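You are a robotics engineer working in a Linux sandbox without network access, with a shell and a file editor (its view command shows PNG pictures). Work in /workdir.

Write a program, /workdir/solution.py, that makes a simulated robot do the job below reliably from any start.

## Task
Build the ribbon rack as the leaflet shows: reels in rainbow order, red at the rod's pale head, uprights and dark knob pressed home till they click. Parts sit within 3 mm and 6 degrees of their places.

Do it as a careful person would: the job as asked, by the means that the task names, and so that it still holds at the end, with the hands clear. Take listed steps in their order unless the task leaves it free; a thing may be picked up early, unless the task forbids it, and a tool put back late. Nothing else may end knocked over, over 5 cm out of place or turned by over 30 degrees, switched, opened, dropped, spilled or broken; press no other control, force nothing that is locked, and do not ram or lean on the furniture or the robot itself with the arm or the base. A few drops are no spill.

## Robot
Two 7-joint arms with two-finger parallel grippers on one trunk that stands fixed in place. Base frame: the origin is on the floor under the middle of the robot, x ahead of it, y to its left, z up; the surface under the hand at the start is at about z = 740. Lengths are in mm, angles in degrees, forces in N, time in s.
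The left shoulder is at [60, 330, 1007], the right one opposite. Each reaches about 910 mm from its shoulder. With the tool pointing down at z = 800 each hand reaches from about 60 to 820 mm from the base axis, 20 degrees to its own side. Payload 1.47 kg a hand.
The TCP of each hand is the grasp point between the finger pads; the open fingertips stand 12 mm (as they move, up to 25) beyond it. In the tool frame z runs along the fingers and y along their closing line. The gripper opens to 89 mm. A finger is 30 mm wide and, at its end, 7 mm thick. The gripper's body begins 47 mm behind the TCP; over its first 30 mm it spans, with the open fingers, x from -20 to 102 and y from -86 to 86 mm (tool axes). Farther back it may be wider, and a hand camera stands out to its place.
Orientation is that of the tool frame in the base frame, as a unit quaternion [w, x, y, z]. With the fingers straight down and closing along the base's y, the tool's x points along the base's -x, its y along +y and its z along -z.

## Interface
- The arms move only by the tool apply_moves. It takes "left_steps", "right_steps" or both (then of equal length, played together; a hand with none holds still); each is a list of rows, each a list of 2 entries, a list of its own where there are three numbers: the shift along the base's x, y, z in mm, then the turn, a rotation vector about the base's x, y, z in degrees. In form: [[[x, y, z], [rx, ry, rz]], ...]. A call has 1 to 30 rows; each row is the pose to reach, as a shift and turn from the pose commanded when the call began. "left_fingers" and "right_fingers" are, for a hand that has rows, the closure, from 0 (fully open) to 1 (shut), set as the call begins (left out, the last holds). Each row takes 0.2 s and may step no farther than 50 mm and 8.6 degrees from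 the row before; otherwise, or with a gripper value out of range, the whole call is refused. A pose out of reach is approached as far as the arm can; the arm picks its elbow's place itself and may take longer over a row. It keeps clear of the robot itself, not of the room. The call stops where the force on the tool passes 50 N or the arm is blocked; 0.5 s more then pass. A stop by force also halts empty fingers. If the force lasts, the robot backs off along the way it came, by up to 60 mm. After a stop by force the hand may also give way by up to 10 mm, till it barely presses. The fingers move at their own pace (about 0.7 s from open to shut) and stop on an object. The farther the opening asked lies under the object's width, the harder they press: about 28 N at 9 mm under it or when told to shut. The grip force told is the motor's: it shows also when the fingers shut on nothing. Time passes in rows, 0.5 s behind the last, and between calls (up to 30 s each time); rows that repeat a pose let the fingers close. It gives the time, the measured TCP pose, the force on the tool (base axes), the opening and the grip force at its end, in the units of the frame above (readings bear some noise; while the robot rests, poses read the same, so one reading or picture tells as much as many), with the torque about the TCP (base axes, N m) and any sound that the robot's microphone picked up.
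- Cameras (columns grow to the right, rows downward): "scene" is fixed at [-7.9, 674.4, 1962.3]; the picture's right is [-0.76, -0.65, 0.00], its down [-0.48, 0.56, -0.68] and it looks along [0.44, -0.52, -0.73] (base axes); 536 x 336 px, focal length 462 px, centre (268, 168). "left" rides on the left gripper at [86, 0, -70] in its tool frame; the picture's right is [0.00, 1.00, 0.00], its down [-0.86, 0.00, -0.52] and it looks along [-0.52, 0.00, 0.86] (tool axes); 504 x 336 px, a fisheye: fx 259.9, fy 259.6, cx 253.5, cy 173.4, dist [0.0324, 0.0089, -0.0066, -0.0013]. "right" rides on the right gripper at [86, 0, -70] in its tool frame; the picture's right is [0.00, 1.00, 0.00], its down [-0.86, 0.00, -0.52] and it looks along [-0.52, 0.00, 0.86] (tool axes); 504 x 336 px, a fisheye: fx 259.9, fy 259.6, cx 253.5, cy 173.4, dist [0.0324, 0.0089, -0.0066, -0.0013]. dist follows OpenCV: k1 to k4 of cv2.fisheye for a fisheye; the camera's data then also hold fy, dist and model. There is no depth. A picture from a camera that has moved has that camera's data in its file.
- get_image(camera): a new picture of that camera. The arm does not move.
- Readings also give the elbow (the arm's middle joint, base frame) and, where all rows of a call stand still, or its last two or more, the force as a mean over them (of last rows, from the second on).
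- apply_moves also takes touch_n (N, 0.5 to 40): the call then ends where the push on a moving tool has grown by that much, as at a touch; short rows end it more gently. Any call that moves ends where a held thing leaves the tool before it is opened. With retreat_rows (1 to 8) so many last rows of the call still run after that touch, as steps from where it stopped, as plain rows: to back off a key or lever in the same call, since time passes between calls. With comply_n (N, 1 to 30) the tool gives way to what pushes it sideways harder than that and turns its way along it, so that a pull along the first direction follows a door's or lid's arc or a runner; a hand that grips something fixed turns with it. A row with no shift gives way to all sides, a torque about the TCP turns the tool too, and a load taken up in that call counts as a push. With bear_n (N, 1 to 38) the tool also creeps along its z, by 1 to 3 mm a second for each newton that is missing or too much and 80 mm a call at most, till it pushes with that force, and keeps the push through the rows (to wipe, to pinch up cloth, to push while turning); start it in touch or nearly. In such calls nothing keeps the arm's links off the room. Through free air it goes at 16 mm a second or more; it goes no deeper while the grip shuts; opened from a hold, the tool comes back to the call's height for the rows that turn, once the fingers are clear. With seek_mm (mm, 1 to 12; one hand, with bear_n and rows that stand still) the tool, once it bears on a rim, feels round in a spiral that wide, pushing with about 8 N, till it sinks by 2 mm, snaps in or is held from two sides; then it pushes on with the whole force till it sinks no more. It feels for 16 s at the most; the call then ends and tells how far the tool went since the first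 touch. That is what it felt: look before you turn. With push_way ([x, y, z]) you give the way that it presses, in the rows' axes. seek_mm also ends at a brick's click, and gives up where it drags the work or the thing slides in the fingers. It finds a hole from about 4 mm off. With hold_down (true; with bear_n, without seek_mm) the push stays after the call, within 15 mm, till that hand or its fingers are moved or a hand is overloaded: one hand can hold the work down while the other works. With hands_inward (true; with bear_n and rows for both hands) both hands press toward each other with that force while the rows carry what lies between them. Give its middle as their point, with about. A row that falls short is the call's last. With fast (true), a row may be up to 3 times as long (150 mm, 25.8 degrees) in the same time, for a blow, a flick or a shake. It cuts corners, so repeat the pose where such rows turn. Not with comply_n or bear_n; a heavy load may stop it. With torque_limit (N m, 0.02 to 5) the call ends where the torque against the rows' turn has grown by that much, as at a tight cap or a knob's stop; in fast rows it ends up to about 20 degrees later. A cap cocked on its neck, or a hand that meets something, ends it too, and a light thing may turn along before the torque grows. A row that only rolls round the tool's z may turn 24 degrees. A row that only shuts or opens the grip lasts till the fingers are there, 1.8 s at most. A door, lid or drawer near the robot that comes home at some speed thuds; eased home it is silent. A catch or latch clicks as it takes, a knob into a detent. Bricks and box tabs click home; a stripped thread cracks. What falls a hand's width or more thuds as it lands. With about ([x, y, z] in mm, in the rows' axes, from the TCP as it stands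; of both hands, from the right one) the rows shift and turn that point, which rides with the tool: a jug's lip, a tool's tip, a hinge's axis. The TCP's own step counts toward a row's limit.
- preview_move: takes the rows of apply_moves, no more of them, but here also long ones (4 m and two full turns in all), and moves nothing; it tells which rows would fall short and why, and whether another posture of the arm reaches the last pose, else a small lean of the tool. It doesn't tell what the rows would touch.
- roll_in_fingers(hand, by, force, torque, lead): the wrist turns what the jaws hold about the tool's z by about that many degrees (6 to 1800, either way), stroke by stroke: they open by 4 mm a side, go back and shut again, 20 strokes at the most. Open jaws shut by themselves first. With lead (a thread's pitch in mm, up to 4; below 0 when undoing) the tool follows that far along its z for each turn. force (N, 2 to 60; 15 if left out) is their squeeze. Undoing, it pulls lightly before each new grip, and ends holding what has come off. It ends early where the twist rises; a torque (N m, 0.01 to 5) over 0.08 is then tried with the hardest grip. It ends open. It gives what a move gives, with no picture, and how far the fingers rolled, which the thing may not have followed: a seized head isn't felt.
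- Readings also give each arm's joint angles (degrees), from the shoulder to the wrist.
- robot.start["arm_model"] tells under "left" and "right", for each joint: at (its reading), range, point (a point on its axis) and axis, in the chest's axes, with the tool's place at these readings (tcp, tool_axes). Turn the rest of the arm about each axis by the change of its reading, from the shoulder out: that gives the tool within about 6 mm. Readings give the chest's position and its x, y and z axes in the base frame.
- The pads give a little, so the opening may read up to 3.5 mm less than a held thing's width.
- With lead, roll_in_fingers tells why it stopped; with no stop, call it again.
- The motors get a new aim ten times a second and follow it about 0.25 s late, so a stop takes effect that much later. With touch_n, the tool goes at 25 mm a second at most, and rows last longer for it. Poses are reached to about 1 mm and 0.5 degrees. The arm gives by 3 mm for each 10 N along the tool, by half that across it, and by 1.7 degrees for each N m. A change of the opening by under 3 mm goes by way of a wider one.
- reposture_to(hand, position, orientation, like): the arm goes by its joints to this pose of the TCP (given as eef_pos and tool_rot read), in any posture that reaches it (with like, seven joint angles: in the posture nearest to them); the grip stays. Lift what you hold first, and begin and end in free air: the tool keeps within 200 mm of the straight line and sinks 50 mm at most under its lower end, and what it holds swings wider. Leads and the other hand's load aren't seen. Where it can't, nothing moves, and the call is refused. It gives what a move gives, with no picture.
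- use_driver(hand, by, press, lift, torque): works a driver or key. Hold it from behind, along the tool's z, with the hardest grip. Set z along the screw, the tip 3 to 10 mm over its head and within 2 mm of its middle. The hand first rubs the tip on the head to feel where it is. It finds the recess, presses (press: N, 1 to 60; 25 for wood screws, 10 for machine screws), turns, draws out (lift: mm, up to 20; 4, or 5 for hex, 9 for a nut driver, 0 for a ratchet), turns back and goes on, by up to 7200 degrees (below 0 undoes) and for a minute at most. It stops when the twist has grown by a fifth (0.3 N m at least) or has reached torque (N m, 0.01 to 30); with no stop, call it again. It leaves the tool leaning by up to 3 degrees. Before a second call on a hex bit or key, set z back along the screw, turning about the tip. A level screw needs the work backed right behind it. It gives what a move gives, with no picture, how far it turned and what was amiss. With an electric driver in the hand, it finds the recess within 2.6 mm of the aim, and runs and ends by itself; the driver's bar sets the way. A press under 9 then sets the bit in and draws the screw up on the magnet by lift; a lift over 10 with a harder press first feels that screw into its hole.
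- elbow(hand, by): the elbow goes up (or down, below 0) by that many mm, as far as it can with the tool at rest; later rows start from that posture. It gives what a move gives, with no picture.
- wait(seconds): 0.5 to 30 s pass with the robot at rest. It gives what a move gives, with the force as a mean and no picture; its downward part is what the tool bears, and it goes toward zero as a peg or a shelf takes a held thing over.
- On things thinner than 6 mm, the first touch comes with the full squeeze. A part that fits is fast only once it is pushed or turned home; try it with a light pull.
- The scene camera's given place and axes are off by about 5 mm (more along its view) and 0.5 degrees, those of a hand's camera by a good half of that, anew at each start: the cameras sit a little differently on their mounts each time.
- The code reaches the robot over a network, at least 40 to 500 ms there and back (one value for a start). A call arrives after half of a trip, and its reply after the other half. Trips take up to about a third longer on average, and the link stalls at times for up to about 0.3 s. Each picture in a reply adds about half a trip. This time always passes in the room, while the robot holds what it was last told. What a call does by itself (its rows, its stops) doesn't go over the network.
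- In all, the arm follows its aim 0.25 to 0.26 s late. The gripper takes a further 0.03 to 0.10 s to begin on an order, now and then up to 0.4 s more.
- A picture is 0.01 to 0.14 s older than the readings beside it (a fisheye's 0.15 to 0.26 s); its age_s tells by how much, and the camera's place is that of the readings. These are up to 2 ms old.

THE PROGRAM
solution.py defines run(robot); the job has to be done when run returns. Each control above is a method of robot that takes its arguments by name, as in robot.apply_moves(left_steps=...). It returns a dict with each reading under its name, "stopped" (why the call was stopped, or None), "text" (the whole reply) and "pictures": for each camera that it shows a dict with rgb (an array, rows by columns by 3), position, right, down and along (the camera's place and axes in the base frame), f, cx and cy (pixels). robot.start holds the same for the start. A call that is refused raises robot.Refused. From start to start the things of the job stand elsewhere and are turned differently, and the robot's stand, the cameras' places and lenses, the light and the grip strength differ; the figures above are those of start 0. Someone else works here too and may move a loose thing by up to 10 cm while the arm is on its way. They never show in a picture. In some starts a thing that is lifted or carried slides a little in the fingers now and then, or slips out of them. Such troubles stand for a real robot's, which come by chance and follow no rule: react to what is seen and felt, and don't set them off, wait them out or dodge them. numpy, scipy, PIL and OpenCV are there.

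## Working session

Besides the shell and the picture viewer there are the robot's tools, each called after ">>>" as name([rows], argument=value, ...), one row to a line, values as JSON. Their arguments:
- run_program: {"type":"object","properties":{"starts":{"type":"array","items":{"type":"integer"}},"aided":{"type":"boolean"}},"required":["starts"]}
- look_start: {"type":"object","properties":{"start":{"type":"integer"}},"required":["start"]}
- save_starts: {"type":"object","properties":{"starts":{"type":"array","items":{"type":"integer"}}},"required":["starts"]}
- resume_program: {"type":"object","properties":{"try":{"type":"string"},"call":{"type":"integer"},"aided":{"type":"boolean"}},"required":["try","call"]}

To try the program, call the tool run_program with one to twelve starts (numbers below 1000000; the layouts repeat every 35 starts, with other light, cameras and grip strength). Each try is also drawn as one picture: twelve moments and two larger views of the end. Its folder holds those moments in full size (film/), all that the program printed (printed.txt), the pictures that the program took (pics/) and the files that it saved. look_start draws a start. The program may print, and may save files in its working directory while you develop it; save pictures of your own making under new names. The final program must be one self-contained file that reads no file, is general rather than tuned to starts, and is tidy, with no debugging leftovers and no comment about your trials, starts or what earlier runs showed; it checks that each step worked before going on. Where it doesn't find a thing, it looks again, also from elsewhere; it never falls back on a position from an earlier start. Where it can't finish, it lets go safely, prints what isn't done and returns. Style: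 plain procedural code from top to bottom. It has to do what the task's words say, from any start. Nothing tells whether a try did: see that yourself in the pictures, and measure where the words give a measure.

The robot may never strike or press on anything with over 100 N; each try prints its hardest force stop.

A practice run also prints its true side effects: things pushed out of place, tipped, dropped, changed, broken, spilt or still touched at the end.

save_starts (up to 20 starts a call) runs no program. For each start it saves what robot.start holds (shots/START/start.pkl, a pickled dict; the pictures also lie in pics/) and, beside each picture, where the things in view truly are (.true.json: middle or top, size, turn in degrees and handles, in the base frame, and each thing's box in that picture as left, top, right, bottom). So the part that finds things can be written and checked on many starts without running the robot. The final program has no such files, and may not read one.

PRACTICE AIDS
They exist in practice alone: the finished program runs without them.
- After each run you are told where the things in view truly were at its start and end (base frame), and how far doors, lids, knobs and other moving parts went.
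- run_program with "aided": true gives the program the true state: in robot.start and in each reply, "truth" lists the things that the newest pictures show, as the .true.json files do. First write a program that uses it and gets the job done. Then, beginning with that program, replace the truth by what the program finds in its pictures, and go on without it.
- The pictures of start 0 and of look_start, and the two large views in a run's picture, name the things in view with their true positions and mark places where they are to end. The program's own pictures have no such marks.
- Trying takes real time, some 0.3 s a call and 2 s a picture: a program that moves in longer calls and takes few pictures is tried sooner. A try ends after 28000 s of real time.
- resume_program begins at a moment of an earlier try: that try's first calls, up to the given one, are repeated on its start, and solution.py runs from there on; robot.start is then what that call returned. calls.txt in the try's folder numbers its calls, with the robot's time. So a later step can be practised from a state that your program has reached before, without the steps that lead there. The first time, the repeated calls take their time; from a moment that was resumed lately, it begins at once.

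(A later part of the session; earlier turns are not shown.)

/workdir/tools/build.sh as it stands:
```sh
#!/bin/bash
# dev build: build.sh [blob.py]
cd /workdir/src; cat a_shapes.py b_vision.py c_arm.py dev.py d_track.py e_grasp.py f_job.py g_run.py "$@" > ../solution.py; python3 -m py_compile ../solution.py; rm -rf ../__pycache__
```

```bash
cd /workdir; cat src/dev.py src/d_track.py src/e_grasp.py
```

```text
# ================================================================ development only
import pickle as _pk, time as _tm, sys as _sys
np.set_printoptions(precision=2, suppress=True, linewidth=200)
DEV = {'n': 0, 'calls': 0, 'truth': {}}
_call, _make_view = call, make_view
def call(name, **kw):
    r = _call(name, **kw)
    DEV['calls'] += 1
    t = [l for l in r['text'].split('\n') if not l.startswith(('left_', 'right_', 'left j', 'right j', 'clock', 'chest', 'truth', 'taken'))]
    if name != 'get_image' and (t or r['stopped']): note('   <%d' % DEV['calls'], name, ' | '.join(t)[:400], '||', r['stopped'] if r['stopped'] and r['stopped'] not in r['text'] else '')
    if r.get('truth'): DEV['truth'] = r['truth']
    return r
def make_view(hand, picture, hands):
    v = _make_view(hand, picture, hands)
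    v['id'] = DEV['calls']
    if 'link' in ROBOT and ROBOT['link'] is not None:
        _pk.dump(dict(hand=hand, picture=picture, hands=hands, truth=DEV['truth'], state=dev_state()), open('v%03d.pkl' % DEV['calls'], 'wb'))
    return v
def dev_state():
    return dict(calls=DEV['calls'], world={k: dict(v) for k, v in WORLD.items()}, robot={k: (dict(v) if k in HANDS else v) for k, v in ROBOT.items() if k not in ('link', 'readings', 'views')},
                readings={k: v for k, v in ROBOT['readings'].items() if k != 'pictures'})
def dev_load(st):
    WORLD.clear(); WORLD.update(st['world']); ROBOT.update(st['robot'])
    for h in HANDS: ROBOT[h].setdefault('offset', np.zeros(3))
    ROBOT.setdefault('clicks', 0)
    for h in HANDS: ROBOT[h].setdefault('ahead', []); ROBOT[h].setdefault('home', SEEDS[7])
    for w in WORLD.values():
        if w['kind'] in SOLIDS: w['solids'] = SOLIDS[w['kind']]
def dev_pose(T):
    return '%s x%s z%s' % (T[:3, 3].round(1), T[:3, 0].round(3).tolist(), T[:3, 2].round(3).tolist())
def note(*a):
    with open('log.txt', 'a') as f: print('[%d]' % DEV['calls'], *a, file=f)
def dev_save(tag):
    note('== saved', tag)
    _pk.dump(dev_state(), open('state_%s.pkl' % tag, 'wb'))
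def dev_force(hand):
    return 'F%s T%s gap %.1f' % (reading(hand, 'wrist_force'), reading(hand, 'ft_torque'), gap_of(hand))
def dev_rel(name, ref='base'):
    T = inverse(WORLD[ref]['T']) @ WORLD[name]['T']
    return '%s %s rot%s' % (name, T[:3, 3].round(2), turn_between(pose(), T).round(1))
def dev_resume(robot, blob):
    import base64, zlib
    st = _pk.loads(zlib.decompress(base64.b64decode(blob)))
    dev_load(st); ROBOT.update(link=robot, readings=robot.start if 'left_eef_pos' in robot.start else st['readings']); DEV['calls'] = st['calls']

def dev_report():
    note('END', ROBOT['readings'].get('clock'), 'cpu %.0f' % _tm.process_time())


# ---------------------------------------------------------------- keeping track of the things

def riders(name):
    return [key for key, item in WORLD.items() if item.get("on") == name]


def relocate(name, T):
    """Gives a thing a new pose; what sits on it goes along."""
    change = T @ inverse(WORLD[name]["T"])
    for key in [name] + riders(name):
        WORLD[key]["T"] = change @ WORLD[key]["T"]


def levelled(item):
    """The pose of a thing; set exactly level if one of its axes is all but upright."""
    T = item["T"]
    axis = T[:3, np.abs(T[2, :3]).argmax()]
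    axis = axis * np.sign(axis[2])
    if angle_between(axis, Z) > 3 or item["kind"] in ("rod", "upright"):
        return T
    return pose(T[:3, 3], twist(np.degrees(np.cross(axis, Z))) @ T[:3, :3])


def best_fit(views, name, starts, slack, reaches, enough):
    """Fits a thing from one pose after another, till a fit is good enough; gives the best and its quality."""
    known, results = WORLD[name]["T"], []
    for start in starts:
        item = dict(WORLD[name], T=start)
        fit(views, [item], [slack], reaches, [name])
        score = quality(views, item, [name])
        strangeness = 0.002 * (length(item["T"][:3, 3] - known[:3, 3]) + length(turn_between(known, item["T"])))
        results.append((score - strangeness, score, item["T"]))
        if score > enough:
            break
    _, score, T = max(results, key=lambda result: result[0])
    note('fit', name, 'q %.2f' % score, len(results), 'by', T[:3, 3] - known[:3, 3], turn_between(known, T))  #dev
    return T, score


def measure(views, name, slack, shifts=(), least=0.55):
    """Refines the pose of a thing, also from these shifts along its x; tells whether the pictures show it there."""
    starts = [WORLD[name]["T"] @ pose(X * shift) for shift in (0,) + shifts]
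    T, score = best_fit(views, name, starts, slack, (4, 3, 2, 1.5) if shifts else (6, 4, 3, 2, 1.5, 1.5), 0.72)
    if score > least:
        relocate(name, T)
    return score > least


def survey_views(hands, attempt=0):
    """Pictures of the whole table; later attempts look from other places."""
    ahead, aside, tilt = ((500, 230, 28), (560, 330, 22), (430, 150, 36))[attempt % 3]
    for hand in hands:
        travel(hand, shifted(pointing(0, tilt), (ahead, 20 + aside * (1 if hand == "left" else -1), 1080)))
    return look(*hands)


def calibrate(hand, first):
    """Finds how the hand's camera sits on its mount, from views of the base from all sides."""
    side = 1 if hand == "left" else -1
    park(other_hand(hand))
    place = WORLD["base"]["T"][:3, 3] + (-30, 60 * side, 20)
    radial = heading(place - (60, 330 * side, 0))
    views = [first]
    for swing, tilts in ((-65 * side, (30, 40)), (0, (5, 15, 25)), (40 * side, (55, 45)), (65 * side, (30, 40))):
        if aim_camera(hand, place, 260, (radial + swing, radial + 0.8 * swing), tilts):
            views += look(hand)
    fit(views, [WORLD["base"]], [FREE], (9, 7, 5, 4, 3, 2, 1.5, 1.5), calibrate=True)
    scores = [edge_score([view], WORLD["base"]) for view in views]
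    note('calibrate', hand, ROBOT[hand]["mount"][:3, 3], turn_between(pose(), ROBOT[hand]["mount"]), np.array(scores), dev_pose(WORLD["base"]["T"]))  #dev
    if len(views) < 4 or min(scores) < 0.5:
        ROBOT[hand]["mount"] = pose()
        return None
    return views


def find_all(views):
    """Finds the parts that are not known yet; tells whether none is missing."""
    loose = [(name, name, None) for name in ("holder", "cradle")] + [(colour, "reel", colour) for colour in RAINBOW]
    for name, kind, colour in loose + [("knob", "knob", None)]:
        item = None if name in WORLD else search(views, name, kind, colour)
        if item:
            WORLD[name] = dict(item, T=levelled(item))
    if "holder" in WORLD and "upright 1" not in WORLD:
        for name, x in (("upright 1", -28), ("upright 2", 28)):
            WORLD[name] = dict(thing("upright", WORLD["holder"]["T"] @ pose((x, 0, 58))), on="holder")
    if "cradle" in WORLD and "rod" not in WORLD:
        rods = [dict(thing("rod", WORLD["cradle"]["T"] @ turn(Z, angle) @ pose((80, 0, 25.5))), on="cradle") for angle in (0, 180)]
        WORLD["rod"] = max(rods, key=lambda rod: max(colour_score(view, rod)[0] for view in views))
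    return all(name in WORLD for name in RAINBOW + ("holder", "cradle", "knob"))


def survey():
    """Calibrates both cameras and finds the board and all parts."""
    seen = {}
    for attempt in range(6):
        views = survey_views(HANDS, attempt)
        board = find_board(views)
        if board:
            set_room(board)
            base = search(views, "base", "base", least=0.25)
            if base:
                WORLD["base"] = base
                for hand, view in zip(HANDS, views):
                    seen[hand] = seen.get(hand) or calibrate(hand, view)
                if all(seen.values()):
                    break
    else:
        raise Trouble("the board and the base were not found")
    base = dict(WORLD["base"])
    fit(seen["left"], [base], [FREE], (3, 2, 1.5), ["base"])
    ROBOT["left"]["offset"] = np.clip(WORLD["base"]["T"][:3, 3] - base["T"][:3, 3], -2, 2)
    note('offset', ROBOT["left"]["offset"])  #dev
    set_room(find_board(views) or board)
    WORLD["base"]["T"] = levelled(WORLD["base"])
    for attempt in range(1, 5):
        if find_all(views + seen["left"][1:] + seen["right"][1:] if attempt == 1 else views):
            find_heaps(seen["left"] + seen["right"])
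            [note(k, dev_pose(w["T"])) for k, w in WORLD.items() if w["kind"] not in ("table", "leaflet", "walls", "heap")]  #dev
            return
        views = survey_views(HANDS, attempt)
    raise Trouble("not all parts were found")


def find_again(views, name):
    """Looks for a thing that has been moved or dropped; tells whether it is found."""
    item, carried = WORLD[name], riders(name)
    aside = {key: WORLD.pop(key) for key in carried}
    found = search(views, name, item["kind"], item["colour"], 0.3 if carried else 0.5)
    WORLD.update(aside)
    if found:
        def agreement(T):
            relocate(name, T)
            return sum(colour_score(view, WORLD[key])[0] for key in carried for view in views) + 0.01 * T[1, 0]

        turns = (0, 180) if item["kind"] in ("base", "holder", "cradle") else (0,)
        relocate(name, max((levelled(found) @ turn(Z, angle) for angle in turns), key=agreement))
        item.pop("on", None)
        note('found again', name, dev_pose(item["T"]))  #dev
    return bool(found)


def take_stock(wanted):
    """Looks over the table again, from several places if need be, till the wanted things are found."""
    hands = [hand for hand in HANDS if not ROBOT[hand]["load"]]
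    held = [ROBOT[hand]["load"] for hand in HANDS]
    names = [name for name, item in WORLD.items() if name not in held and item.get("on") != "base"
             and item["kind"] not in ("board", "table", "leaflet", "walls", "heap")]
    views = []
    for attempt in range(4):
        views = survey_views(hands, attempt) + views[:2]
        for name in sorted(names, key=lambda name: "on" in WORLD[name]):
            item = WORLD[name]
            clear = [view for view in views if seen_share(view, item) > 0.4]
            if clear and not item.get("lost"):
                item["lost"] = not measure(clear, name, (2, 2, 2, 0.5, 0.5, 0.5), least=0.4)
            if item.get("lost"):
                item["lost"] = not find_again(views, name)
        if not any(WORLD[name].get("lost") for name in wanted):
            return
    raise Trouble("the %s is nowhere to be seen" % " and ".join(name for name in wanted if WORLD[name].get("lost")))


# ---------------------------------------------------------------- taking and carrying parts

def grips_of(kind):
    """The ways to hold a part in its place on the rack: tool pose in the part's frame, width, cost.

    The later ones of each kind are for a part that lies in an unusual way. Two kinds are no parts:
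    "row" takes two reels where they meet, and "head" puts the shut fingertips against the rod's head.
    """
    def tool(azimuth, tilt, camera_under, place):
        return shifted(pointing(azimuth, tilt, camera_under), place)

    either = (False, True)
    if kind == "base":
        return [(tool(azimuth, tilt, False, (x, 0, 47 + tilt / 8)), 44, tilt / 15 + abs(x) / 8)
                for azimuth in (0, 180) for tilt in (0, 15, 30) for x in (0, -25, 25)]
    if kind == "upright":
        return ([(tool(azimuth, tilt, under, (0, 0, 11 + tilt / 10)), 12, tilt / 15 + 2 * (not under))
                 for azimuth in (90, -90) for tilt in (0, 12, 24) for under in either]
                + [(tool(90 + 90 * side, tilt, True, (22.6 * side, 0, z)), 42, 40 + z)
                   for side in (-1, 1) for tilt in (38, 44) for z in (-4, 6)])
    if kind == "reel":
        return ([(turn(X, lean) @ tool(0, 40, True, (-15.5 - shallow, 0, 8)), 56, abs(lean) / 5 + shallow)
                 for lean in (0, -7, 7, -14, 14) for shallow in (0, 4)]
                + [(tool(0, 0, under, (-5, 0, 14)), 56, 15) for under in either])
    if kind == "knob":
        return ([(turn(X, lean) @ tool(0, 40, True, (-21, 0, 11)), 30, abs(lean) / 10) for lean in (0, -15, 15, -30, 30)]
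                + [(tool(0, 0, under, (-8, 0, 17)), 30, 15) for under in either])
    if kind == "row":
        return [(turn(X, lean) @ tool(0, 0, under, (0, 0, 16)), 56, abs(lean) / 5) for lean in (0, -12, 12) for under in either]
    if kind == "head":
        return [(turn(X, lean) @ pointing(180, tilt) @ pose((-15, 0, -finger_reach(0))), 0, abs(lean) / 10 + abs(tilt - 30) / 10)
                for lean in (0, -15, 15, -30, 30) for tilt in (45, 30, 15)]
    return [(turn(X, lean) @ tool(180, tilt, False, (-46, 0, z)), 10, abs(lean) / 10 + abs(tilt - 30) / 10 + z - 13)
            for lean in (0, -15, 15) for tilt in (45, 30, 15) for z in (13, 19)]


def symmetries_of(kind):
    flips = [pose(), turn(Z, 180)] if kind in ("base", "upright", "reel") else [pose()]
    return [flip @ turn(X, roll) for flip in flips for roll in range(0, 360, 360 if kind in ("base", "upright") else 10)]


def way_out(tool):
    """Up, as nearly as the fingers can go without moving sideways."""
    return unit(Z - tool[:3, 1] * tool[2, 1])


def room_cost(tools, gaps, without):
    """The cost of a tight fit of the hand at these poses; over 1000 where it would hit something other than cloth."""
    soft = [name for name, item in WORLD.items() if item["kind"] == "heap"]
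    cost = np.zeros(len(tools))
    for gap in gaps:
        fingers, hand = hand_room(tools, gap, without + soft)
        loose = hand_room(tools, gap, without + soft + ["board", "table", "base", "holder", "cradle"])[0]
        cloth = sum(np.maximum(0, 12 - room) for room in hand_room(tools, gap, set(WORLD) - set(soft)))
        cost = np.maximum(cost, 1000 * (np.minimum(fingers, hand - 2) < 0.8) + np.maximum(0, 12 - hand) ** 2 / 8
                          + np.maximum(0, 7 - loose) ** 2 / 3 + np.maximum(0, 2.4 - fingers) * 4 + cloth / 2)
    return cost


def goal_costs(hand, kind, goals, without):
    """For each grip of a kind of part, the joint angles that hold it at the goals, and the cost of that."""
    grips = grips_of(kind)
    chains = [[goal @ grip for goal in goals] for grip, _, _ in grips]
    joints, costs = postures(hand, chains, without, SEEDS[7], alone=True)
    return joints, costs + [cost + room_cost(chain, [width + 8], without).max() for chain, (_, width, cost) in zip(chains, grips)]


def plan_grasp(name, goals, hands):
    """The best way to take the part where it lies and bring it to the goals; hands gives a handicap for each hand."""
    item, best = WORLD[name], {"cost": 1000}
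    grips = grips_of(item["kind"])
    for hand, handicap in hands.items():
        if handicap + 5 > best["cost"]:
            continue
        ends, end_costs = goal_costs(hand, item["kind"], goals, [name])
        for k in np.argsort(end_costs):
            if end_costs[k] + handicap + 5 > best["cost"]:
                break
            grip, width, _ = grips[k]
            tools = [item["T"] @ symmetry @ grip for symmetry in symmetries_of(item["kind"])]
            tools = [tool for tool in tools if tool[2, 2] < -0.3]
            if not tools:
                continue
            costs = np.maximum(room_cost(tools, [width, width + 16], [name]),
                               room_cost([shifted(tool, 25 * way_out(tool)) for tool in tools], [width + 16], [name]))
            chains = [[shifted(tool, 60 * way_out(tool)), tool] for tool, cost in zip(tools, costs) if cost < 1000]
            if chains:
                joints, reach_costs = postures(hand, chains, [name], ends[k, 0], alone=True)
                reach_costs += 3 * (arms_apart(hand, joints[:, 0], [joints_of(other_hand(hand))]) < 20)
                costs = costs[costs < 1000] + reach_costs + end_costs[k] + handicap
                i = costs.argmin()
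                if costs[i] < best["cost"]:
                    best = {"cost": costs[i], "hand": hand, "grip": grip, "width": width,
                            "tool": chains[i][1], "joints": joints[i], "ends": ends[k]}
    note('plan', name, '%.1f' % best["cost"], best.get("hand"), best.get("width"))  #dev
    if best["cost"] >= 1000:
        raise Trouble("no hand can take the %s where it lies" % name)
    return best


def take(name, goals, hands):
    """Picks a part up, unless it is held already; gives the hand that holds it."""
    for hand in HANDS:
        if ROBOT[hand]["load"] == name:
            return hand
    if WORLD[name].get("lost"):
        raise Trouble("the %s is not where it was" % name)
    plan = plan_grasp(name, goals, hands)
    hand, grip, width, tool = (plan[key] for key in ("hand", "grip", "width", "tool"))
    WORLD[name]["T"] = tool @ inverse(grip)
    make_way(hand, [*np.linspace(joints_of(hand), plan["joints"][0], 5)[1:],
                    *np.linspace(plan["joints"][1], plan["ends"][0], 5), *plan["ends"]])
    travel(hand, shifted(tool, 60 * way_out(tool)), plan["joints"][0])
    set_fingers(hand, width + 16)
    if not measure(look(hand), name, (5, 5, 5, 0.3, 0.3, 0.3), least=0.5):
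        raise Trouble("the %s is not where it was" % name)
    tool = WORLD[name]["T"] @ grip
    move_to(hand, shifted(tool, 30 * way_out(tool)))
    move_to(hand, shifted(tool, 1.5 * way_out(tool)), touch_n=6)
    if length(place_of(hand) - tool[:3, 3]) > 6:
        raise Trouble("the fingers met something on the way to the %s" % name)
    settle(hand, tool, 1.3)
    if abs(set_fingers(hand, max(0, width - 14)) - width + 1) > 3.5:
        raise Trouble("the fingers missed the %s" % name)
    held = inverse(tool_of(hand)) @ WORLD[name]["T"]
    held[1, 3] = inverse(grip)[1, 3]    # the fingers bring the part to their middle
    ROBOT[hand].update(load=name, grip=held, width=gap_of(hand), origin=(WORLD[name]["T"], WORLD[name].pop("on", None)))
    note('closed', dev_force(hand), tool_of(hand)[:3, 3] - tool[:3, 3])  #dev
    move(hand, 85 * way_out(tool), stride=15)
    check_hold(hand)
    ROBOT[hand]["ahead"] = list(plan["ends"])
    return hand


def bring(hand, goal):
    """Carries the load to the goal, in the posture that was planned for the work there."""
    make_way(hand, ROBOT[hand]["ahead"])
    travel(hand, tool_for(hand, goal), ROBOT[hand]["ahead"][0])
    check_hold(hand)


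def reach_over(kind, goals, hands, without):
    """Brings an empty hand above the first goal, ready to work at all of them; gives the hand and its grip."""
    options = [(cost, hand, grip, joints) for hand in hands
               for (grip, _, _), joints, cost in zip(grips_of(kind), *goal_costs(hand, kind, goals, without))]
    cost, hand, grip, joints = min(options, key=lambda option: option[0])
    if cost > 1000:
        raise Trouble("no hand has room at the rack")
    make_way(hand, joints)
    travel(hand, shifted(goals[0] @ grip, Z * 70), joints[0])
    ROBOT[hand]["ahead"] = list(joints)
    return hand, grip


def check_hold(hand):
    if not holding(hand):
        raise Trouble("the %s left the fingers" % ROBOT[hand]["load"])


def tool_for(hand, goal):
    """The tool pose that brings the load to the goal."""
    return goal @ inverse(ROBOT[hand]["grip"])


def measure_load(hand, views):
    """Measures how the part lies in the fingers; it may have slid or turned there."""
    check_hold(hand)
    name, tool = ROBOT[hand]["load"], tool_of(hand)
    known = WORLD[name]["T"]
    ways = [-way_out(tool), tool[:3, 2], unit(tool[:3, 2] - tool[:3, 0]), unit(tool[:3, 2] + tool[:3, 0])]
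    starts = [known] + [shifted(known, way * far) for way in ways for far in (7, 14, 21)]
    starts += [tool @ turn(Y, angle) @ inverse(tool) @ known for angle in (4, -4, 8, -8, 16, -16, 25, -25)]
    T, score = best_fit(views, name, starts, (8, 8, 8, 5, 5, 5), (8, 5, 3, 2, 1.5, 1.5), 0.67)
    if score < 0.5:
        raise Trouble("the %s cannot be made out in the fingers" % name)
    WORLD[name]["T"], ROBOT[hand]["grip"] = T, inverse(tool) @ T


def press(hand, way, force, far=0.0, **options):
    """Presses the load on along the way, across a gap of about that far."""
    move(hand, rest=min(29, 3 + int(far / 2.8)), bear_n=force, push_way=way.tolist(), **options)
    note('press', force, dev_rel(ROBOT[hand]["load"]), dev_force(hand))  #dev
    check_hold(hand)


def release(hand, on, wider):
    """Opens the fingers by that much; the part now sits on the named thing, or on the table."""
    name = ROBOT[hand]["load"]
    ROBOT[hand].update(load=None, ahead=[])
    if on:
        WORLD[name]["on"] = on
    set_fingers(hand, ROBOT[hand]["width"] + wider)


def put_down(hand, goal, on=None):
    """Sets the load down at the goal, by feel, and lifts the hand off it."""
    travel(hand, tool_for(hand, shifted(goal, Z * 60)))
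    move_to(hand, tool_for(hand, shifted(goal, Z * 35)), touch_n=6)
    settle(hand, tool_for(hand, shifted(goal, Z * 35)), 0.8, Z)
    press(hand, -Z, 8, 45)
    release(hand, on, 16)
    move(hand, 70 * way_out(tool_of(hand)))
```

```bash
cd /workdir; cat src/f_job.py src/g_run.py
```

```text
# ---------------------------------------------------------------- the steps of the leaflet

HEAD_X = SLOT_X + 6                 # where the rod's head meets its upright
MOUTH_X = HEAD_X + ROD_LENGTH       # where the head is as the tip comes to the first hole
KNOB_X = HEAD_X - ROD_LENGTH + 1
LAST_FREE_X = 14.0                  # a reel set down farther on would bring the hand's camera on the near upright


def spot(x, up=0.0):
    """A pose on the rod's line of the rack, or above it."""
    return WORLD["base"]["T"] @ pose((x, 0, AXIS_HEIGHT + up))


def on_rack(name):
    """Where a part is, along the rack's axes, from the middle of the rod's line."""
    return carry(inverse(spot(0)), WORLD[name]["T"][:3, 3])


def along_rack():
    return WORLD["base"]["T"][:3, 0]


def reel_place(name):
    return REEL_PITCH * (2.5 - RAINBOW.index(name))


def watch(hand, x, up, swings):
    """Points a hand's camera at the rack, from its own side, so many degrees off the rod's line."""
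    side = 1 if hand == "left" else -1
    azimuths = [heading(-side * along_rack()) + side * swing for swing in swings]
    if gap_of(hand) < 80:
        set_fingers(hand, OPEN)
    ROBOT[hand]["ahead"] = []
    if not any(aim_camera(hand, spot(x, up)[:3, 3], far, azimuths, (55, 45), 18) for far in (215, 295)):
        raise Trouble("the %s hand cannot look at the rack" % hand)


def look_at_rack():
    """Both cameras measure the base, and then a part in the fingers, if there is one; gives the pictures."""
    views = look(*HANDS)
    busy = [hand for hand in HANDS if ROBOT[hand]["load"]]
    for hand in busy:
        check_hold(hand)
    if not measure(views, "base", LEVEL):
        raise Trouble("the base is not where it was")
    for hand in busy:
        measure_load(hand, views)
    return views


def line_up(hand, goal, way):
    """Brings the load to the goal till it is on the line through it."""
    move_to(hand, tool_for(hand, goal), touch_n=6)
    settle(hand, tool_for(hand, goal), 0.55, way)
    check_hold(hand)


def check_room(hand, goal, without=()):
    """After a slide in the fingers, the hand may no longer fit where the load has to go."""
    if np.min(hand_room([tool_for(hand, goal)], gap_of(hand), [ROBOT[hand]["load"], *without])) < 0.3:
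        raise Trouble("the %s lies badly in the fingers" % ROBOT[hand]["load"])


def site_cost(T):
    """How hard the hardest step would be for the arms with the base at this pose."""
    parts = [name for name, item in WORLD.items() if item["kind"] in ("base", "upright", "reel", "rod", "knob")]
    jobs = (("left", "upright", [-SLOT_X]), ("right", "reel", [LAST_FREE_X]),
            ("left", "rod", [MOUTH_X + 15, MOUTH_X - 115]), ("right", "knob", [KNOB_X - 25]))
    return max(goal_costs(hand, kind, [T @ pose((x, 0, AXIS_HEIGHT)) for x in xs], parts)[1].min() for hand, kind, xs in jobs)


def free_places(name, stances):
    """Poses on the board where the thing has room, each with a cost for crowding and for the way there."""
    item, board = WORLD[name], WORLD["board"]["T"]
    points, found = skin(item["solids"], 15), []
    others = obstacles([name, "board", "table"])
    for stance in stances:
        for x in range(-200, 201, 20):
            for y in range(-100, 121, 20):
                T = board @ pose((x, y, 0)) @ stance
                placed = carry(T, points)
                room = distance(placed, others, 40.0).min()
                if room > 12 and (np.abs(carry(inverse(board), placed)[:, :2]) < (355, 165)).all():
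                    found.append(((40 - room) ** 2 / 40 + length(T[:3, 3] - item["T"][:3, 3]) / 60, T))
    return found


def set_base():
    """Leaves the base where it stands level and both arms can work on it; else moves it to such a place."""
    base = WORLD["base"]
    if base["T"][1, 0] < 0 and not any(ROBOT[hand]["load"] for hand in HANDS):
        base["T"] = base["T"] @ turn(Z, 180)
    stands = angle_between(base["T"][:3, 2], Z) < 1 and abs(base["T"][2, 3] - WORLD["board"]["T"][2, 3]) < 3
    if stands and site_cost(base["T"]) < 35:
        return
    sites = [(cost + length(T[:2, 3] - (640, 50)) / 25 + angle_between(T[:3, 0], Y) / 10, T)
             for cost, T in free_places("base", [turn(Z, angle) for angle in (0, -15, 15)])]
    sites = [(cost + site_cost(T), T) for cost, T in sorted(sites, key=lambda site: site[0])[:5]]
    cost, goal = min(sites, key=lambda site: site[0], default=(1000, None))
    note('site', cost, dev_pose(goal))  #dev
    if cost >= 1000:
        raise Trouble("there is no free place for the base")
    hand = take("base", [goal], {"left": 0, "right": 0})
    put_down(hand, goal)
    base["T"] = goal
    watch(other_hand(hand), 0, 0, (35, 20, 50))
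    look_at_rack()
    park(hand)


def fit_upright(name, x):
    """Presses an upright into its slot till it clicks."""
    if WORLD[name].get("on") != "base":
        hand = take(name, [spot(x)], {"left": 0, "right": 25})
        bring(hand, spot(x, 65))
        watch(other_hand(hand), x, 20, (35, 20, 50))
        look_at_rack()
        check_room(hand, spot(x))
        move_to(hand, tool_for(hand, spot(x, 36)))
        clicks = ROBOT["clicks"]
        line_up(hand, spot(x, 19), Z)
        press(hand, -Z, 16, seek_mm=3)
        if ROBOT["clicks"] == clicks and on_rack(name)[2] < 8:
            press(hand, -Z, 26, 10)
        if ROBOT["clicks"] == clicks:
            raise Trouble("the %s did not click into its slot" % name)
        release(hand, "base", 18)
        WORLD[name]["T"] = spot(x, 1)
        move(hand, Z * 70)
    measure(look_at_rack(), name, (3, 3, 3, 2, 2, 2))
    note(dev_rel(name))  #dev
    check_place(name, x)


def check_place(name, x):
    """Raises Trouble unless the part, as last measured, is at its place on the rack."""
    askew = angle_between(WORLD[name]["T"][:3, 0], along_rack())
    if length(on_rack(name) - (x, 0, 0.5)) > 3 or min(askew, 180 - askew) > 6:
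        raise Trouble("the %s is not at its place" % name)


def measure_reels(views):
    """Measures how far along the trough the reels stand; tells whether the pictures show them all."""
    names = [name for name in RAINBOW[::-1] if WORLD[name].get("on") == "base"]
    missed = [name for name in names if not measure(views, name, (3, 0.2, 0.3, 0.001, 0.3, 0.3), (-3, 3, -6), 0.5)]
    note('reels', np.array([on_rack(name)[0] for name in names[::-1]]), missed)  #dev
    return not missed


def set_reel(name):
    """Stands a reel in the trough; the first two are pushed to their places by the next."""
    number = RAINBOW.index(name)
    final = min(LAST_FREE_X, reel_place(name) + 1)
    hand = take(name, [spot(final)], {"right": 0})
    bring(hand, spot(final - 10 * (number < 3), 75))
    watch("left", -20, 45, (35, 20, 50))
    measure_reels(look_at_rack()[:1])
    before = on_rack(RAINBOW[number - 1])[0] if number else final + 28.5
    x = max(before - 28.5, (before - 12.5 - (SLOT_X - 6)) / 2)
    check_room(hand, spot(max(x, final)), RAINBOW)
    line_up(hand, spot(x, 62), Z)
    press(hand, -Z, 8, 62)
    if on_rack(name)[2] > 3.5:
        raise Trouble("the %s reel did not go down into the trough" % name)
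    if 0 < number < 5:
        move(hand, Z * 3)
        if final - x > 4:
            move_to(hand, tool_for(hand, spot(final - 3, 2.5)), touch_n=8)
        settle(hand, tool_for(hand, spot(final, 2)), 0.8, Z)
        press(hand, -Z, 5)
    x = on_rack(name)[0]
    for other in RAINBOW[number::-1]:
        x = max(x + 25 * (other != name), on_rack(other)[0])
        WORLD[other]["T"] = spot(x)
    release(hand, "base", 13)
    move(hand, Z * 85)
    if not measure(look("left"), name, (3, 1, 1, 0.001, 1, 1), (-3, 3), 0.45):
        WORLD[name].pop("on")
        raise Trouble("the %s reel does not stand in the trough" % name)


def start_rod():
    """Threads the rod as far as the fingers can hold it."""
    if WORLD["rod"].get("on") == "base":
        return
    hand = take("rod", [spot(MOUTH_X + 15), spot(MOUTH_X - 112)], {"left": 0})
    bring(hand, spot(MOUTH_X + 15, 45))
    watch("right", 115, 5, (60, 45, 75))
    look_at_rack()
    check_room(hand, spot(MOUTH_X - 115))
    move_to(hand, tool_for(hand, spot(MOUTH_X + 12, 0.5)))
    look_at_rack()
    try:
        line_up(hand, spot(MOUTH_X + 4, 0.4), along_rack())
        press(hand, -along_rack(), 4, 50)
        look_at_rack()
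        if on_rack("rod")[0] > MOUTH_X - 20 or length(on_rack("rod")[1:]) > 4:
            raise Trouble("the rod did not go into the upright's hole")
        for _ in range(3):
            if not move_to(hand, tool_for(hand, spot(MOUTH_X - 115, 0.3)), touch_n=5)["stopped"]:
                break
        check_hold(hand)
        if on_rack("rod")[0] > MOUTH_X - 105:
            raise Trouble("the rod sticks in the reels")
    except Trouble:
        if holding(hand):
            move(hand, along_rack() * (MOUTH_X + 15 - on_rack("rod")[0]), stride=10)
        raise
    note(dev_rel("rod"), dev_force(hand))  #dev
    release(hand, "base", 40)
    move(hand, Z * 55)


def measure_rod(views):
    if not measure(views, "rod", (3, 1, 1, 0.001, 0.5, 0.5), (4, -4, 9, 15), 0.45):
        raise Trouble("the rod cannot be made out in the rack")
    note(dev_rel("rod"))  #dev


def push_rod_home():
    """Pushes the rod on by its head till that meets the upright."""
    set_fingers("left", 0)
    hand, tips = reach_over("head", [spot(on_rack("rod")[0] + 28), spot(HEAD_X + 16)], ["left"], ["rod"])
    watch("right", 115, 5, (60, 45, 75))
    measure_rod(look_at_rack())
    move_to(hand, spot(on_rack("rod")[0] + 28, 30) @ tips)
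    move_to(hand, spot(on_rack("rod")[0] + 28) @ tips, touch_n=6)
    move_to(hand, spot(HEAD_X + 16) @ tips, touch_n=6)
    pushed_to = (inverse(spot(0)) @ tool_of(hand) @ inverse(tips))[0, 3] - 16
    WORLD["rod"]["T"] = spot(min(on_rack("rod")[0], max(HEAD_X, pushed_to)), 0.5)
    move(hand, along_rack() * 20 + Z * 20)
    measure_rod(look_at_rack())
    move(hand, Z * 50)
    ROBOT[hand]["ahead"] = []
    if on_rack("rod")[0] > HEAD_X + 2.5:
        raise Trouble("the rod did not go all the way through")


def fit_knob():
    """Presses the knob on the rod's tip till it clicks, while the left fingertips back the rod's head."""
    hand = take("knob", [spot(KNOB_X - 25), spot(KNOB_X)], {"right": 0})
    bring(hand, spot(KNOB_X - 30, 45))
    watch("left", -100, 25, (70, 55, 85))
    look_at_rack()
    check_room(hand, spot(KNOB_X))
    set_fingers("left", 0)
    _, tips = reach_over("head", [spot(HEAD_X + 16 + 20), spot(HEAD_X + 16)], ["left"], ["rod"])
    move_to("left", spot(HEAD_X + 16 + 10) @ tips)
    move_to("left", spot(HEAD_X + 16) @ tips, touch_n=3)
    clicks = ROBOT["clicks"]
    try:
        move_to(hand, tool_for(hand, spot(KNOB_X - 22, 0.5)))
        line_up(hand, spot(KNOB_X - 14, 0.5), along_rack())
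        press(hand, along_rack(), 14, seek_mm=3)
        if ROBOT["clicks"] == clicks:
            press(hand, along_rack(), 22, 10)
        if ROBOT["clicks"] > clicks:
            release(hand, "base", 20)
            WORLD["knob"]["T"] = spot(KNOB_X + 1, 0.5)
    finally:
        move(hand, -along_rack() * 28, stride=14)
        move("left", along_rack() * 20 + Z * 20)
        ROBOT["left"]["ahead"] = []
    if ROBOT["clicks"] == clicks:
        raise Trouble("the knob did not click on the rod")
    move(hand, Z * 60)
    move("left", Z * 60)


def best_slide(places):
    """Between which two reels to grip, and how far to slide them, to bring the row closest to its places."""
    wanted, options = np.array([reel_place(name) for name in RAINBOW]), []
    for joint in range(7):
        for shift in np.arange(-8, 8.1, 0.5):
            new = places.copy()
            new[max(joint - 1, 0):joint + 1] += shift
            for i in range(joint - 2, -1, -1):
                new[i] = max(new[i], new[i + 1] + 25) if shift > 0 else new[i]
            for i in range(joint + 1, 6):
                new[i] = min(new[i], new[i - 1] - 25) if shift < 0 else new[i]
            options.append((((new - wanted) ** 4).sum(), joint, shift))
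    _, joint, shift = min(options)
    return places[joint] + 12.5 if joint < 6 else places[5] - 12.5, shift


def spread_reels():
    """Slides reels that the rod has dragged along back to their places."""
    hand, grip = reach_over("row", [spot(0), spot(55), spot(-55)], HANDS, list(RAINBOW))
    set_fingers(hand, 70)
    watch(other_hand(hand), 0, 15, (65, 50, 80))
    for _ in range(8):
        if not measure_reels(look_at_rack()):
            raise Trouble("not all reels can be made out on the rod")
        places = np.array([on_rack(name)[0] for name in RAINBOW])
        if np.abs(places - [reel_place(name) for name in RAINBOW]).max() < 1.8:
            return park(hand)
        x, shift = best_slide(places)
        move_to(hand, spot(x) @ grip @ pose(-Z * 28))
        move_to(hand, spot(x) @ grip, touch_n=6)
        settle(hand, spot(x) @ grip, 0.8, along_rack())
        set_fingers(hand, 50)
        goal = place_of(hand) + along_rack() * shift
        for _ in range(4):
            rest = (goal - place_of(hand)) @ along_rack()
            if rest * np.sign(shift) > 0.5:
                move(hand, along_rack() * 0.8 * rest)
        note('slid', x, shift, goal - place_of(hand), dev_force(hand))  #dev
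        set_fingers(hand, 70)
        move(hand, tool_of(hand)[:3, 2] * -70)
    raise Trouble("the reels do not stay at their places")


def check_rack():
    """Looks at both ends of the finished rack."""
    watch("left", 70, 15, (65, 50, 80))
    watch("right", -70, 15, (65, 50, 80))
    views = look_at_rack()
    measure_rod(views)
    measure_reels(views)
    for name in ("upright 1", "upright 2", "knob"):
        if not measure(views, name, (2, 1, 1, 1, 1, 1), least=0.35):
            raise Trouble("the %s cannot be made out on the rack" % name)
        note(dev_rel(name))  #dev
    places = {"upright 1": -SLOT_X, "upright 2": SLOT_X, "rod": HEAD_X + 1, "knob": KNOB_X + 1}
    for name, x in list(places.items()) + [(name, reel_place(name)) for name in RAINBOW]:
        check_place(name, x)


# ---------------------------------------------------------------- the job

def recover(part, again):
    """Gets the hands clear after a trouble and finds the things again; a load that failed twice is put back."""
    for hand in HANDS:
        load = ROBOT[hand]["load"]
        if load and not holding(hand):
            WORLD[load].update(lost=True, T=pose())
            ROBOT[hand]["load"] = None
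        elif not load and 5 < gap_of(hand) < OPEN - 12 and reading(hand, "grip_force") > 5:
            set_fingers(hand, gap_of(hand) + 12)
        rise(hand, 150)
        if ROBOT[hand]["load"] and again:
            put_down(hand, *ROBOT[hand]["origin"])
        if not ROBOT[hand]["load"]:
            ROBOT[hand]["ahead"] = []
            set_fingers(hand, OPEN)
    take_stock(["base", part])


def persist(part, step, *arguments):
    """Does a step, in up to five tries."""
    had_load = False
    for attempt in range(5):
        try:
            if attempt:
                loaded = any(ROBOT[hand]["load"] for hand in HANDS)
                again, had_load = loaded and had_load, loaded and not had_load
                recover(part, again)
            return step(*arguments)
        except (Trouble, ROBOT["link"].Refused) as trouble:
            last = trouble
            print("Trouble with the %s: %s" % (part, trouble))
            note('TROUBLE', part, trouble)  #dev
    raise Trouble(str(last))


def clear_hands():
    """Sets down what is still held and takes both hands away."""
    for hand in HANDS:
        try:
            if ROBOT[hand]["load"] and holding(hand):
                rise(hand, 150)
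                put_down(hand, *ROBOT[hand]["origin"])
            ROBOT[hand]["load"] = None
            park(hand)
        except (Trouble, ROBOT["link"].Refused) as trouble:
            print("The %s hand is not clear: %s" % (hand, trouble))


def run(robot):
    connect(robot)
    steps = [("base", set_base), ("upright 2", fit_upright, "upright 2", SLOT_X), ("upright 1", fit_upright, "upright 1", -SLOT_X)]
    steps += [(name, set_reel, name) for name in RAINBOW]
    steps += [("rod", start_rod), ("rod", push_rod_home), ("knob", fit_knob), ("base", spread_reels), ("base", check_rack)]
    try:
        if "BLOB" in globals():  #dev
            dev_resume(robot, BLOB); steps = steps[len(steps) - ROBOT["left_over"]:]  #dev
        else:  #dev
            survey()  #dev
        #final survey()
        while steps:
            ROBOT["left_over"] = len(steps); dev_save('s%02d' % (14 - len(steps)))  #dev
            persist(*steps[0])
            steps.pop(0)
        print("The ribbon rack is built.")
    except (Trouble, robot.Refused) as trouble:
        print("Not done: %s; %s." % (", ".join("%s (%s)" % (step[1].__name__, step[0]) for step in steps), trouble))
    clear_hands()
    dev_report()  #dev
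```

```bash
cd /workdir; cat tools/dry.py tools/blob.py tools/show.py tools/ed.py; ls tools runs; nproc
```

```text
"""kinematic dry run: dry.py starts..."""
import sys; sys.path.insert(0,'/workdir/tools')
from tworld import *
from scipy.spatial.transform import Rotation
import time
def setup(s,verbose=False):
    g=load('d_track.py','e_grasp.py','f_job.py','g_run.py'); G=type('G',(),{'__getattr__':lambda s,k:g[k]})()
    log=[]; g['note']=(print if verbose else lambda *a:None); g['dev_save']=lambda t:None; g['dev_report']=lambda:None; g['call']=g['_call']
    W,R=g['WORLD'],g['ROBOT']; st=Fake(s).start
    S={'width':None,'carry':None,'t':0}
    class L:
        class Refused(Exception): pass
        start=st
        J={h:np.array(st[h+'_joint angles'],float) for h in('left','right')}; gap={'left':89.,'right':89.}
        def reply(o,text=''):
            r={'text':text,'stopped':None}
            for h in o.J:
                p,Rm=G.arm_pose(h,o.J[h][None])[:2]
                r.update({h+'_eef_pos':p[0],h+'_tool_rot':np.roll(Rotation.from_matrix(Rm[0]).as_quat(),1),h+'_joint angles':o.J[h].copy(),h+'_finger_gap':o.gap[h],h+'_grip_force':0,h+'_wrist_force':[0,0,0],h+'_ft_torque':[0,0,0]})
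            return r
        def track(o,h,Js,kind):
            ld=R[h]['load']; P,Rm=G.arm_pose(h,Js)[:2]
            if kind=='swing' and S.get('step'):
                room=G.path_room(h,Js[0],Js[-1],[ld] if ld else [])
                if room<6: log.append('tight %s %s %.0f @%s'%(h,ld,room,S.get('step')))
            elif S.get('step'):
                room=G.arm_room(h,Js,[ld] if ld else [],[o.J[G.other_hand(h)]]).min()
                if room<3: log.append('armtight %s %.0f @%s'%(h,room,S.get('step')))
            if ld:
                c=np.array([G.carry(G.pose(p,r)@R[h]['grip'],(0,0,0)) for p,r in zip(P,Rm)])
                e=S.setdefault('c',{}).setdefault(ld,{'far':0,'top':0,'swings':0,'deg':0,'minx':1e9})
                e['far']+=G.length(np.diff(c,axis=0)).sum(); e['top']=max(e['top'],c[:,2].max()-749); e['minx']=min(e['minx'],c[:,0].min())
                if kind=='swing': e['swings']+=1; e['deg']+=np.abs(Js[-1]-Js[0]).max()
        def wait(o,**k): return o.reply()
        def reposture_to(o,hand,position,orientation,like):
            T=G.pose(position,Rotation.from_quat(np.roll(orientation,-1)).as_matrix())
            j,m=G.solve_arm(hand,T[None],np.array([like]),20)
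            if m[0]>1: raise L.Refused('reach')
            S['t']+=1; o.track(hand,np.linspace(o.J[hand],j[0],12),'swing'); o.J[hand]=j[0]; return o.reply()
        def apply_moves(o,**k):
            h='left' if 'left_steps' in k else 'right'; text=''
            p,Rm=G.arm_pose(h,o.J[h][None])[:2]; T0=G.pose(p[0],Rm[0]); Js=[o.J[h]]; rows=k[h+'_steps']
            if h+'_fingers' in k:
                want=89*(1-k[h+'_fingers']); o.gap[h]=max(want,S['width']) if S['width'] and want<o.gap[h] and want<S['width']-5 and S['hand']==h else want
                if o.gap[h]!=want: S['width']=None
            if 'bear_n' in k:
                ld=R[h]['load']; way=np.array(k['push_way'])
                far=G.on_rack(ld)[2] if way[2]<-.9 else 50 if ld=='rod' else G.KNOB_X-G.on_rack(ld)[0]
                if way[2]<-.9 and (ld=='base' or G.length(G.on_rack(ld)[1:2])>10): far=35
                rows=[[way*far*u,[0,0,0]] for u in(.3,.6,1)]; text='heard: snap' if 'seek_mm' in k else ''
            for sh,ro in rows:
                j,m=G.solve_arm(h,G.pose(T0[:3,3]+sh,G.twist(np.array(ro,float))@T0[:3,:3])[None],Js[-1][None],8); Js.append(j[0])
            j,m=G.solve_arm(h,G.pose(T0[:3,3]+sh,G.twist(np.array(ro,float))@T0[:3,:3])[None],Js[-1][None],20); Js[-1]=j[0]
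            if m[0]>1: log.append('short %s %.0f @%s'%(h,m[0],S.get('step')))
            o.track(h,np.array(Js),'rows'); o.J[h]=Js[-1]; return o.reply(text)
    link=L()
    def survey():
        keep=dict(R); tworld(g,s); R.update(keep); R['readings']=link.reply()
        if s==9: W['base']['T']=W['base']['T']@G.turn(G.X,8)
        for h in link.J: R[h]['aim']=G.tool_of(h)
        G.survey_views(G.HANDS); G.park('left')
    pg=g['plan_grasp']
    def plan(name,goals,hands):
        p=pg(name,goals,hands)
        S['width'],S['hand']=p['width'],p['hand']; S.setdefault('cost',{})[name]=p['cost']
        return p
    ps=g['persist']
    def persist(part,step,*a):
        S['step']=step.__name__+' '+part
        if step.__name__=='spread_reels':
            for i,n in enumerate(G.RAINBOW): W[n]['T']=G.spot(G.reel_place(n))
        return ps(part,step,*a)
    g.update(survey=survey,plan_grasp=plan,persist=persist,look=lambda*h:[],measure=lambda*a,**k:True,measure_load=lambda*a:None,take_stock=lambda w:None,print=lambda*a:log.append(' '.join(map(str,a))))
    return g,link,S,log
if __name__=='__main__':
    allc=[]
    for s in map(int,sys.argv[1:]):
        g,link,S,log=setup(s); t=time.time(); g['run'](link)
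        c=S.get('c',{}); allc+=[(k,v) for k,v in c.items()]
        print(s,'%.0fs'%(time.time()-t),[l[:100] for l in dict.fromkeys(log) if 'is built' not in l],'cost>35:',{k:round(v) for k,v in S['cost'].items() if v>35},'high:',{k:(v['swings'],round(v['top'])) for k,v in c.items() if v['swings']>2 or v['top']>175},'swings',S['t'],flush=True)
    for kind in('upright','reel','rod','knob'):
        v=[e for k,e in allc if k.startswith(kind) or kind=='reel' and k in g['RAINBOW']]
        print(kind,{k:round(float(np.mean([e[k] for e in v])),1) for k in v[0]})
# blob.py run what  -> src/blob.py ; what = view number or state tag
import sys,pickle,glob,zlib,base64
d=glob.glob('/workdir/runs/%03d_*'%int(sys.argv[1]))
d=d[0] if len(sys.argv)<4 else [x for x in d if x.endswith('start'+sys.argv[3])][0]
w=sys.argv[2]
st=pickle.load(open(d+'/v%03d.pkl'%int(w),'rb'))['state'] if w.isdigit() else pickle.load(open(d+'/state_%s.pkl'%w,'rb'))
st.setdefault('calls',int(w) if w.isdigit() else 0)
st['readings']={k:v for k,v in st['readings'].items() if k not in('truth','text')}
open('/workdir/src/blob.py','w').write('\nBLOB = %r\n'%base64.b64encode(zlib.compress(pickle.dumps(st))))
print(d.split('/')[-1],'call',st['calls'])
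import sys; sys.path.insert(0,'/workdir/tools')
from off import *
import cv2,numpy as np
g=load()
d=sys.argv[1]
if d.isdigit(): d=glob.glob('/workdir/runs/%03d_*'%int(d))[0]
scale=float(sys.argv[2]); cols=int(sys.argv[3]); ov=int(sys.argv[4])
ims=[]
for n in sys.argv[5:]:
    v=one_view(g,'%s/v%03d.pkl'%(d,int(n)))
    im=overlay(g,v,v['rgb'],g['WORLD'].values() if ov else [],scale); cv2.putText(im,n,(5,20),0,.7,(0,255,255),2); ims.append(im)
while len(ims)%cols: ims.append(ims[0]*0)
cv2.imwrite('/workdir/v/a.png',np.vstack([np.hstack(ims[i:i+cols]) for i in range(0,len(ims),cols)]))
def sub(p,a,b):
    p='/workdir/src/'+p; s=open(p).read(); assert s.count(a)==1,(p,s.count(a),a); open(p,'w').write(s.replace(a,b))
def func(p,name,new):
    """replace a top-level function"""
    import re
    p='/workdir/src/'+p; s=open(p).read(); m=re.search(r'^def %s\(.*?(?=^\S|\Z)'%name,s,re.S|re.M); assert m,name
    m2=re.compile(r'\n\n\n(?=\S)|\Z').search(s,m.start())
    open(p,'w').write(s[:m.start()]+new.strip('\n')+(s[m2.start():] if m2.group() else '\n'))
runs:
002_start1
004_start8
005_start8
006_start8
007_start0
007_start8
007_start9
008_start8
009_start8
010_start8
011_start8
012_start8
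013_start8
014_start8
015_start1
015_start12
015_start5
015_start9

tools:
blob.py
build.sh
cal0.py
cal1.py
cal2.py
col.py
crop.py
dry.py
ed.py
g.py
kin.py
lib0.py
lib1.py
off.py
sheet.py
show.py
truth.py
tworld.py
vis0.py
2
```

```bash
cd /workdir; tools/build.sh; export OMP_NUM_THREADS=1 OPENBLAS_NUM_THREADS=1; (nohup python3 tools/dry.py 2 3 4 6 7 8 11 13 14 15 16 17 19 20 21 22 23 24 25 26 27 28 30 31 32 33 34 > /tmp/dry1.txt 2>&1 &) ; wc solution.py
```

```text
 1767 10970 84261 solution.py
```

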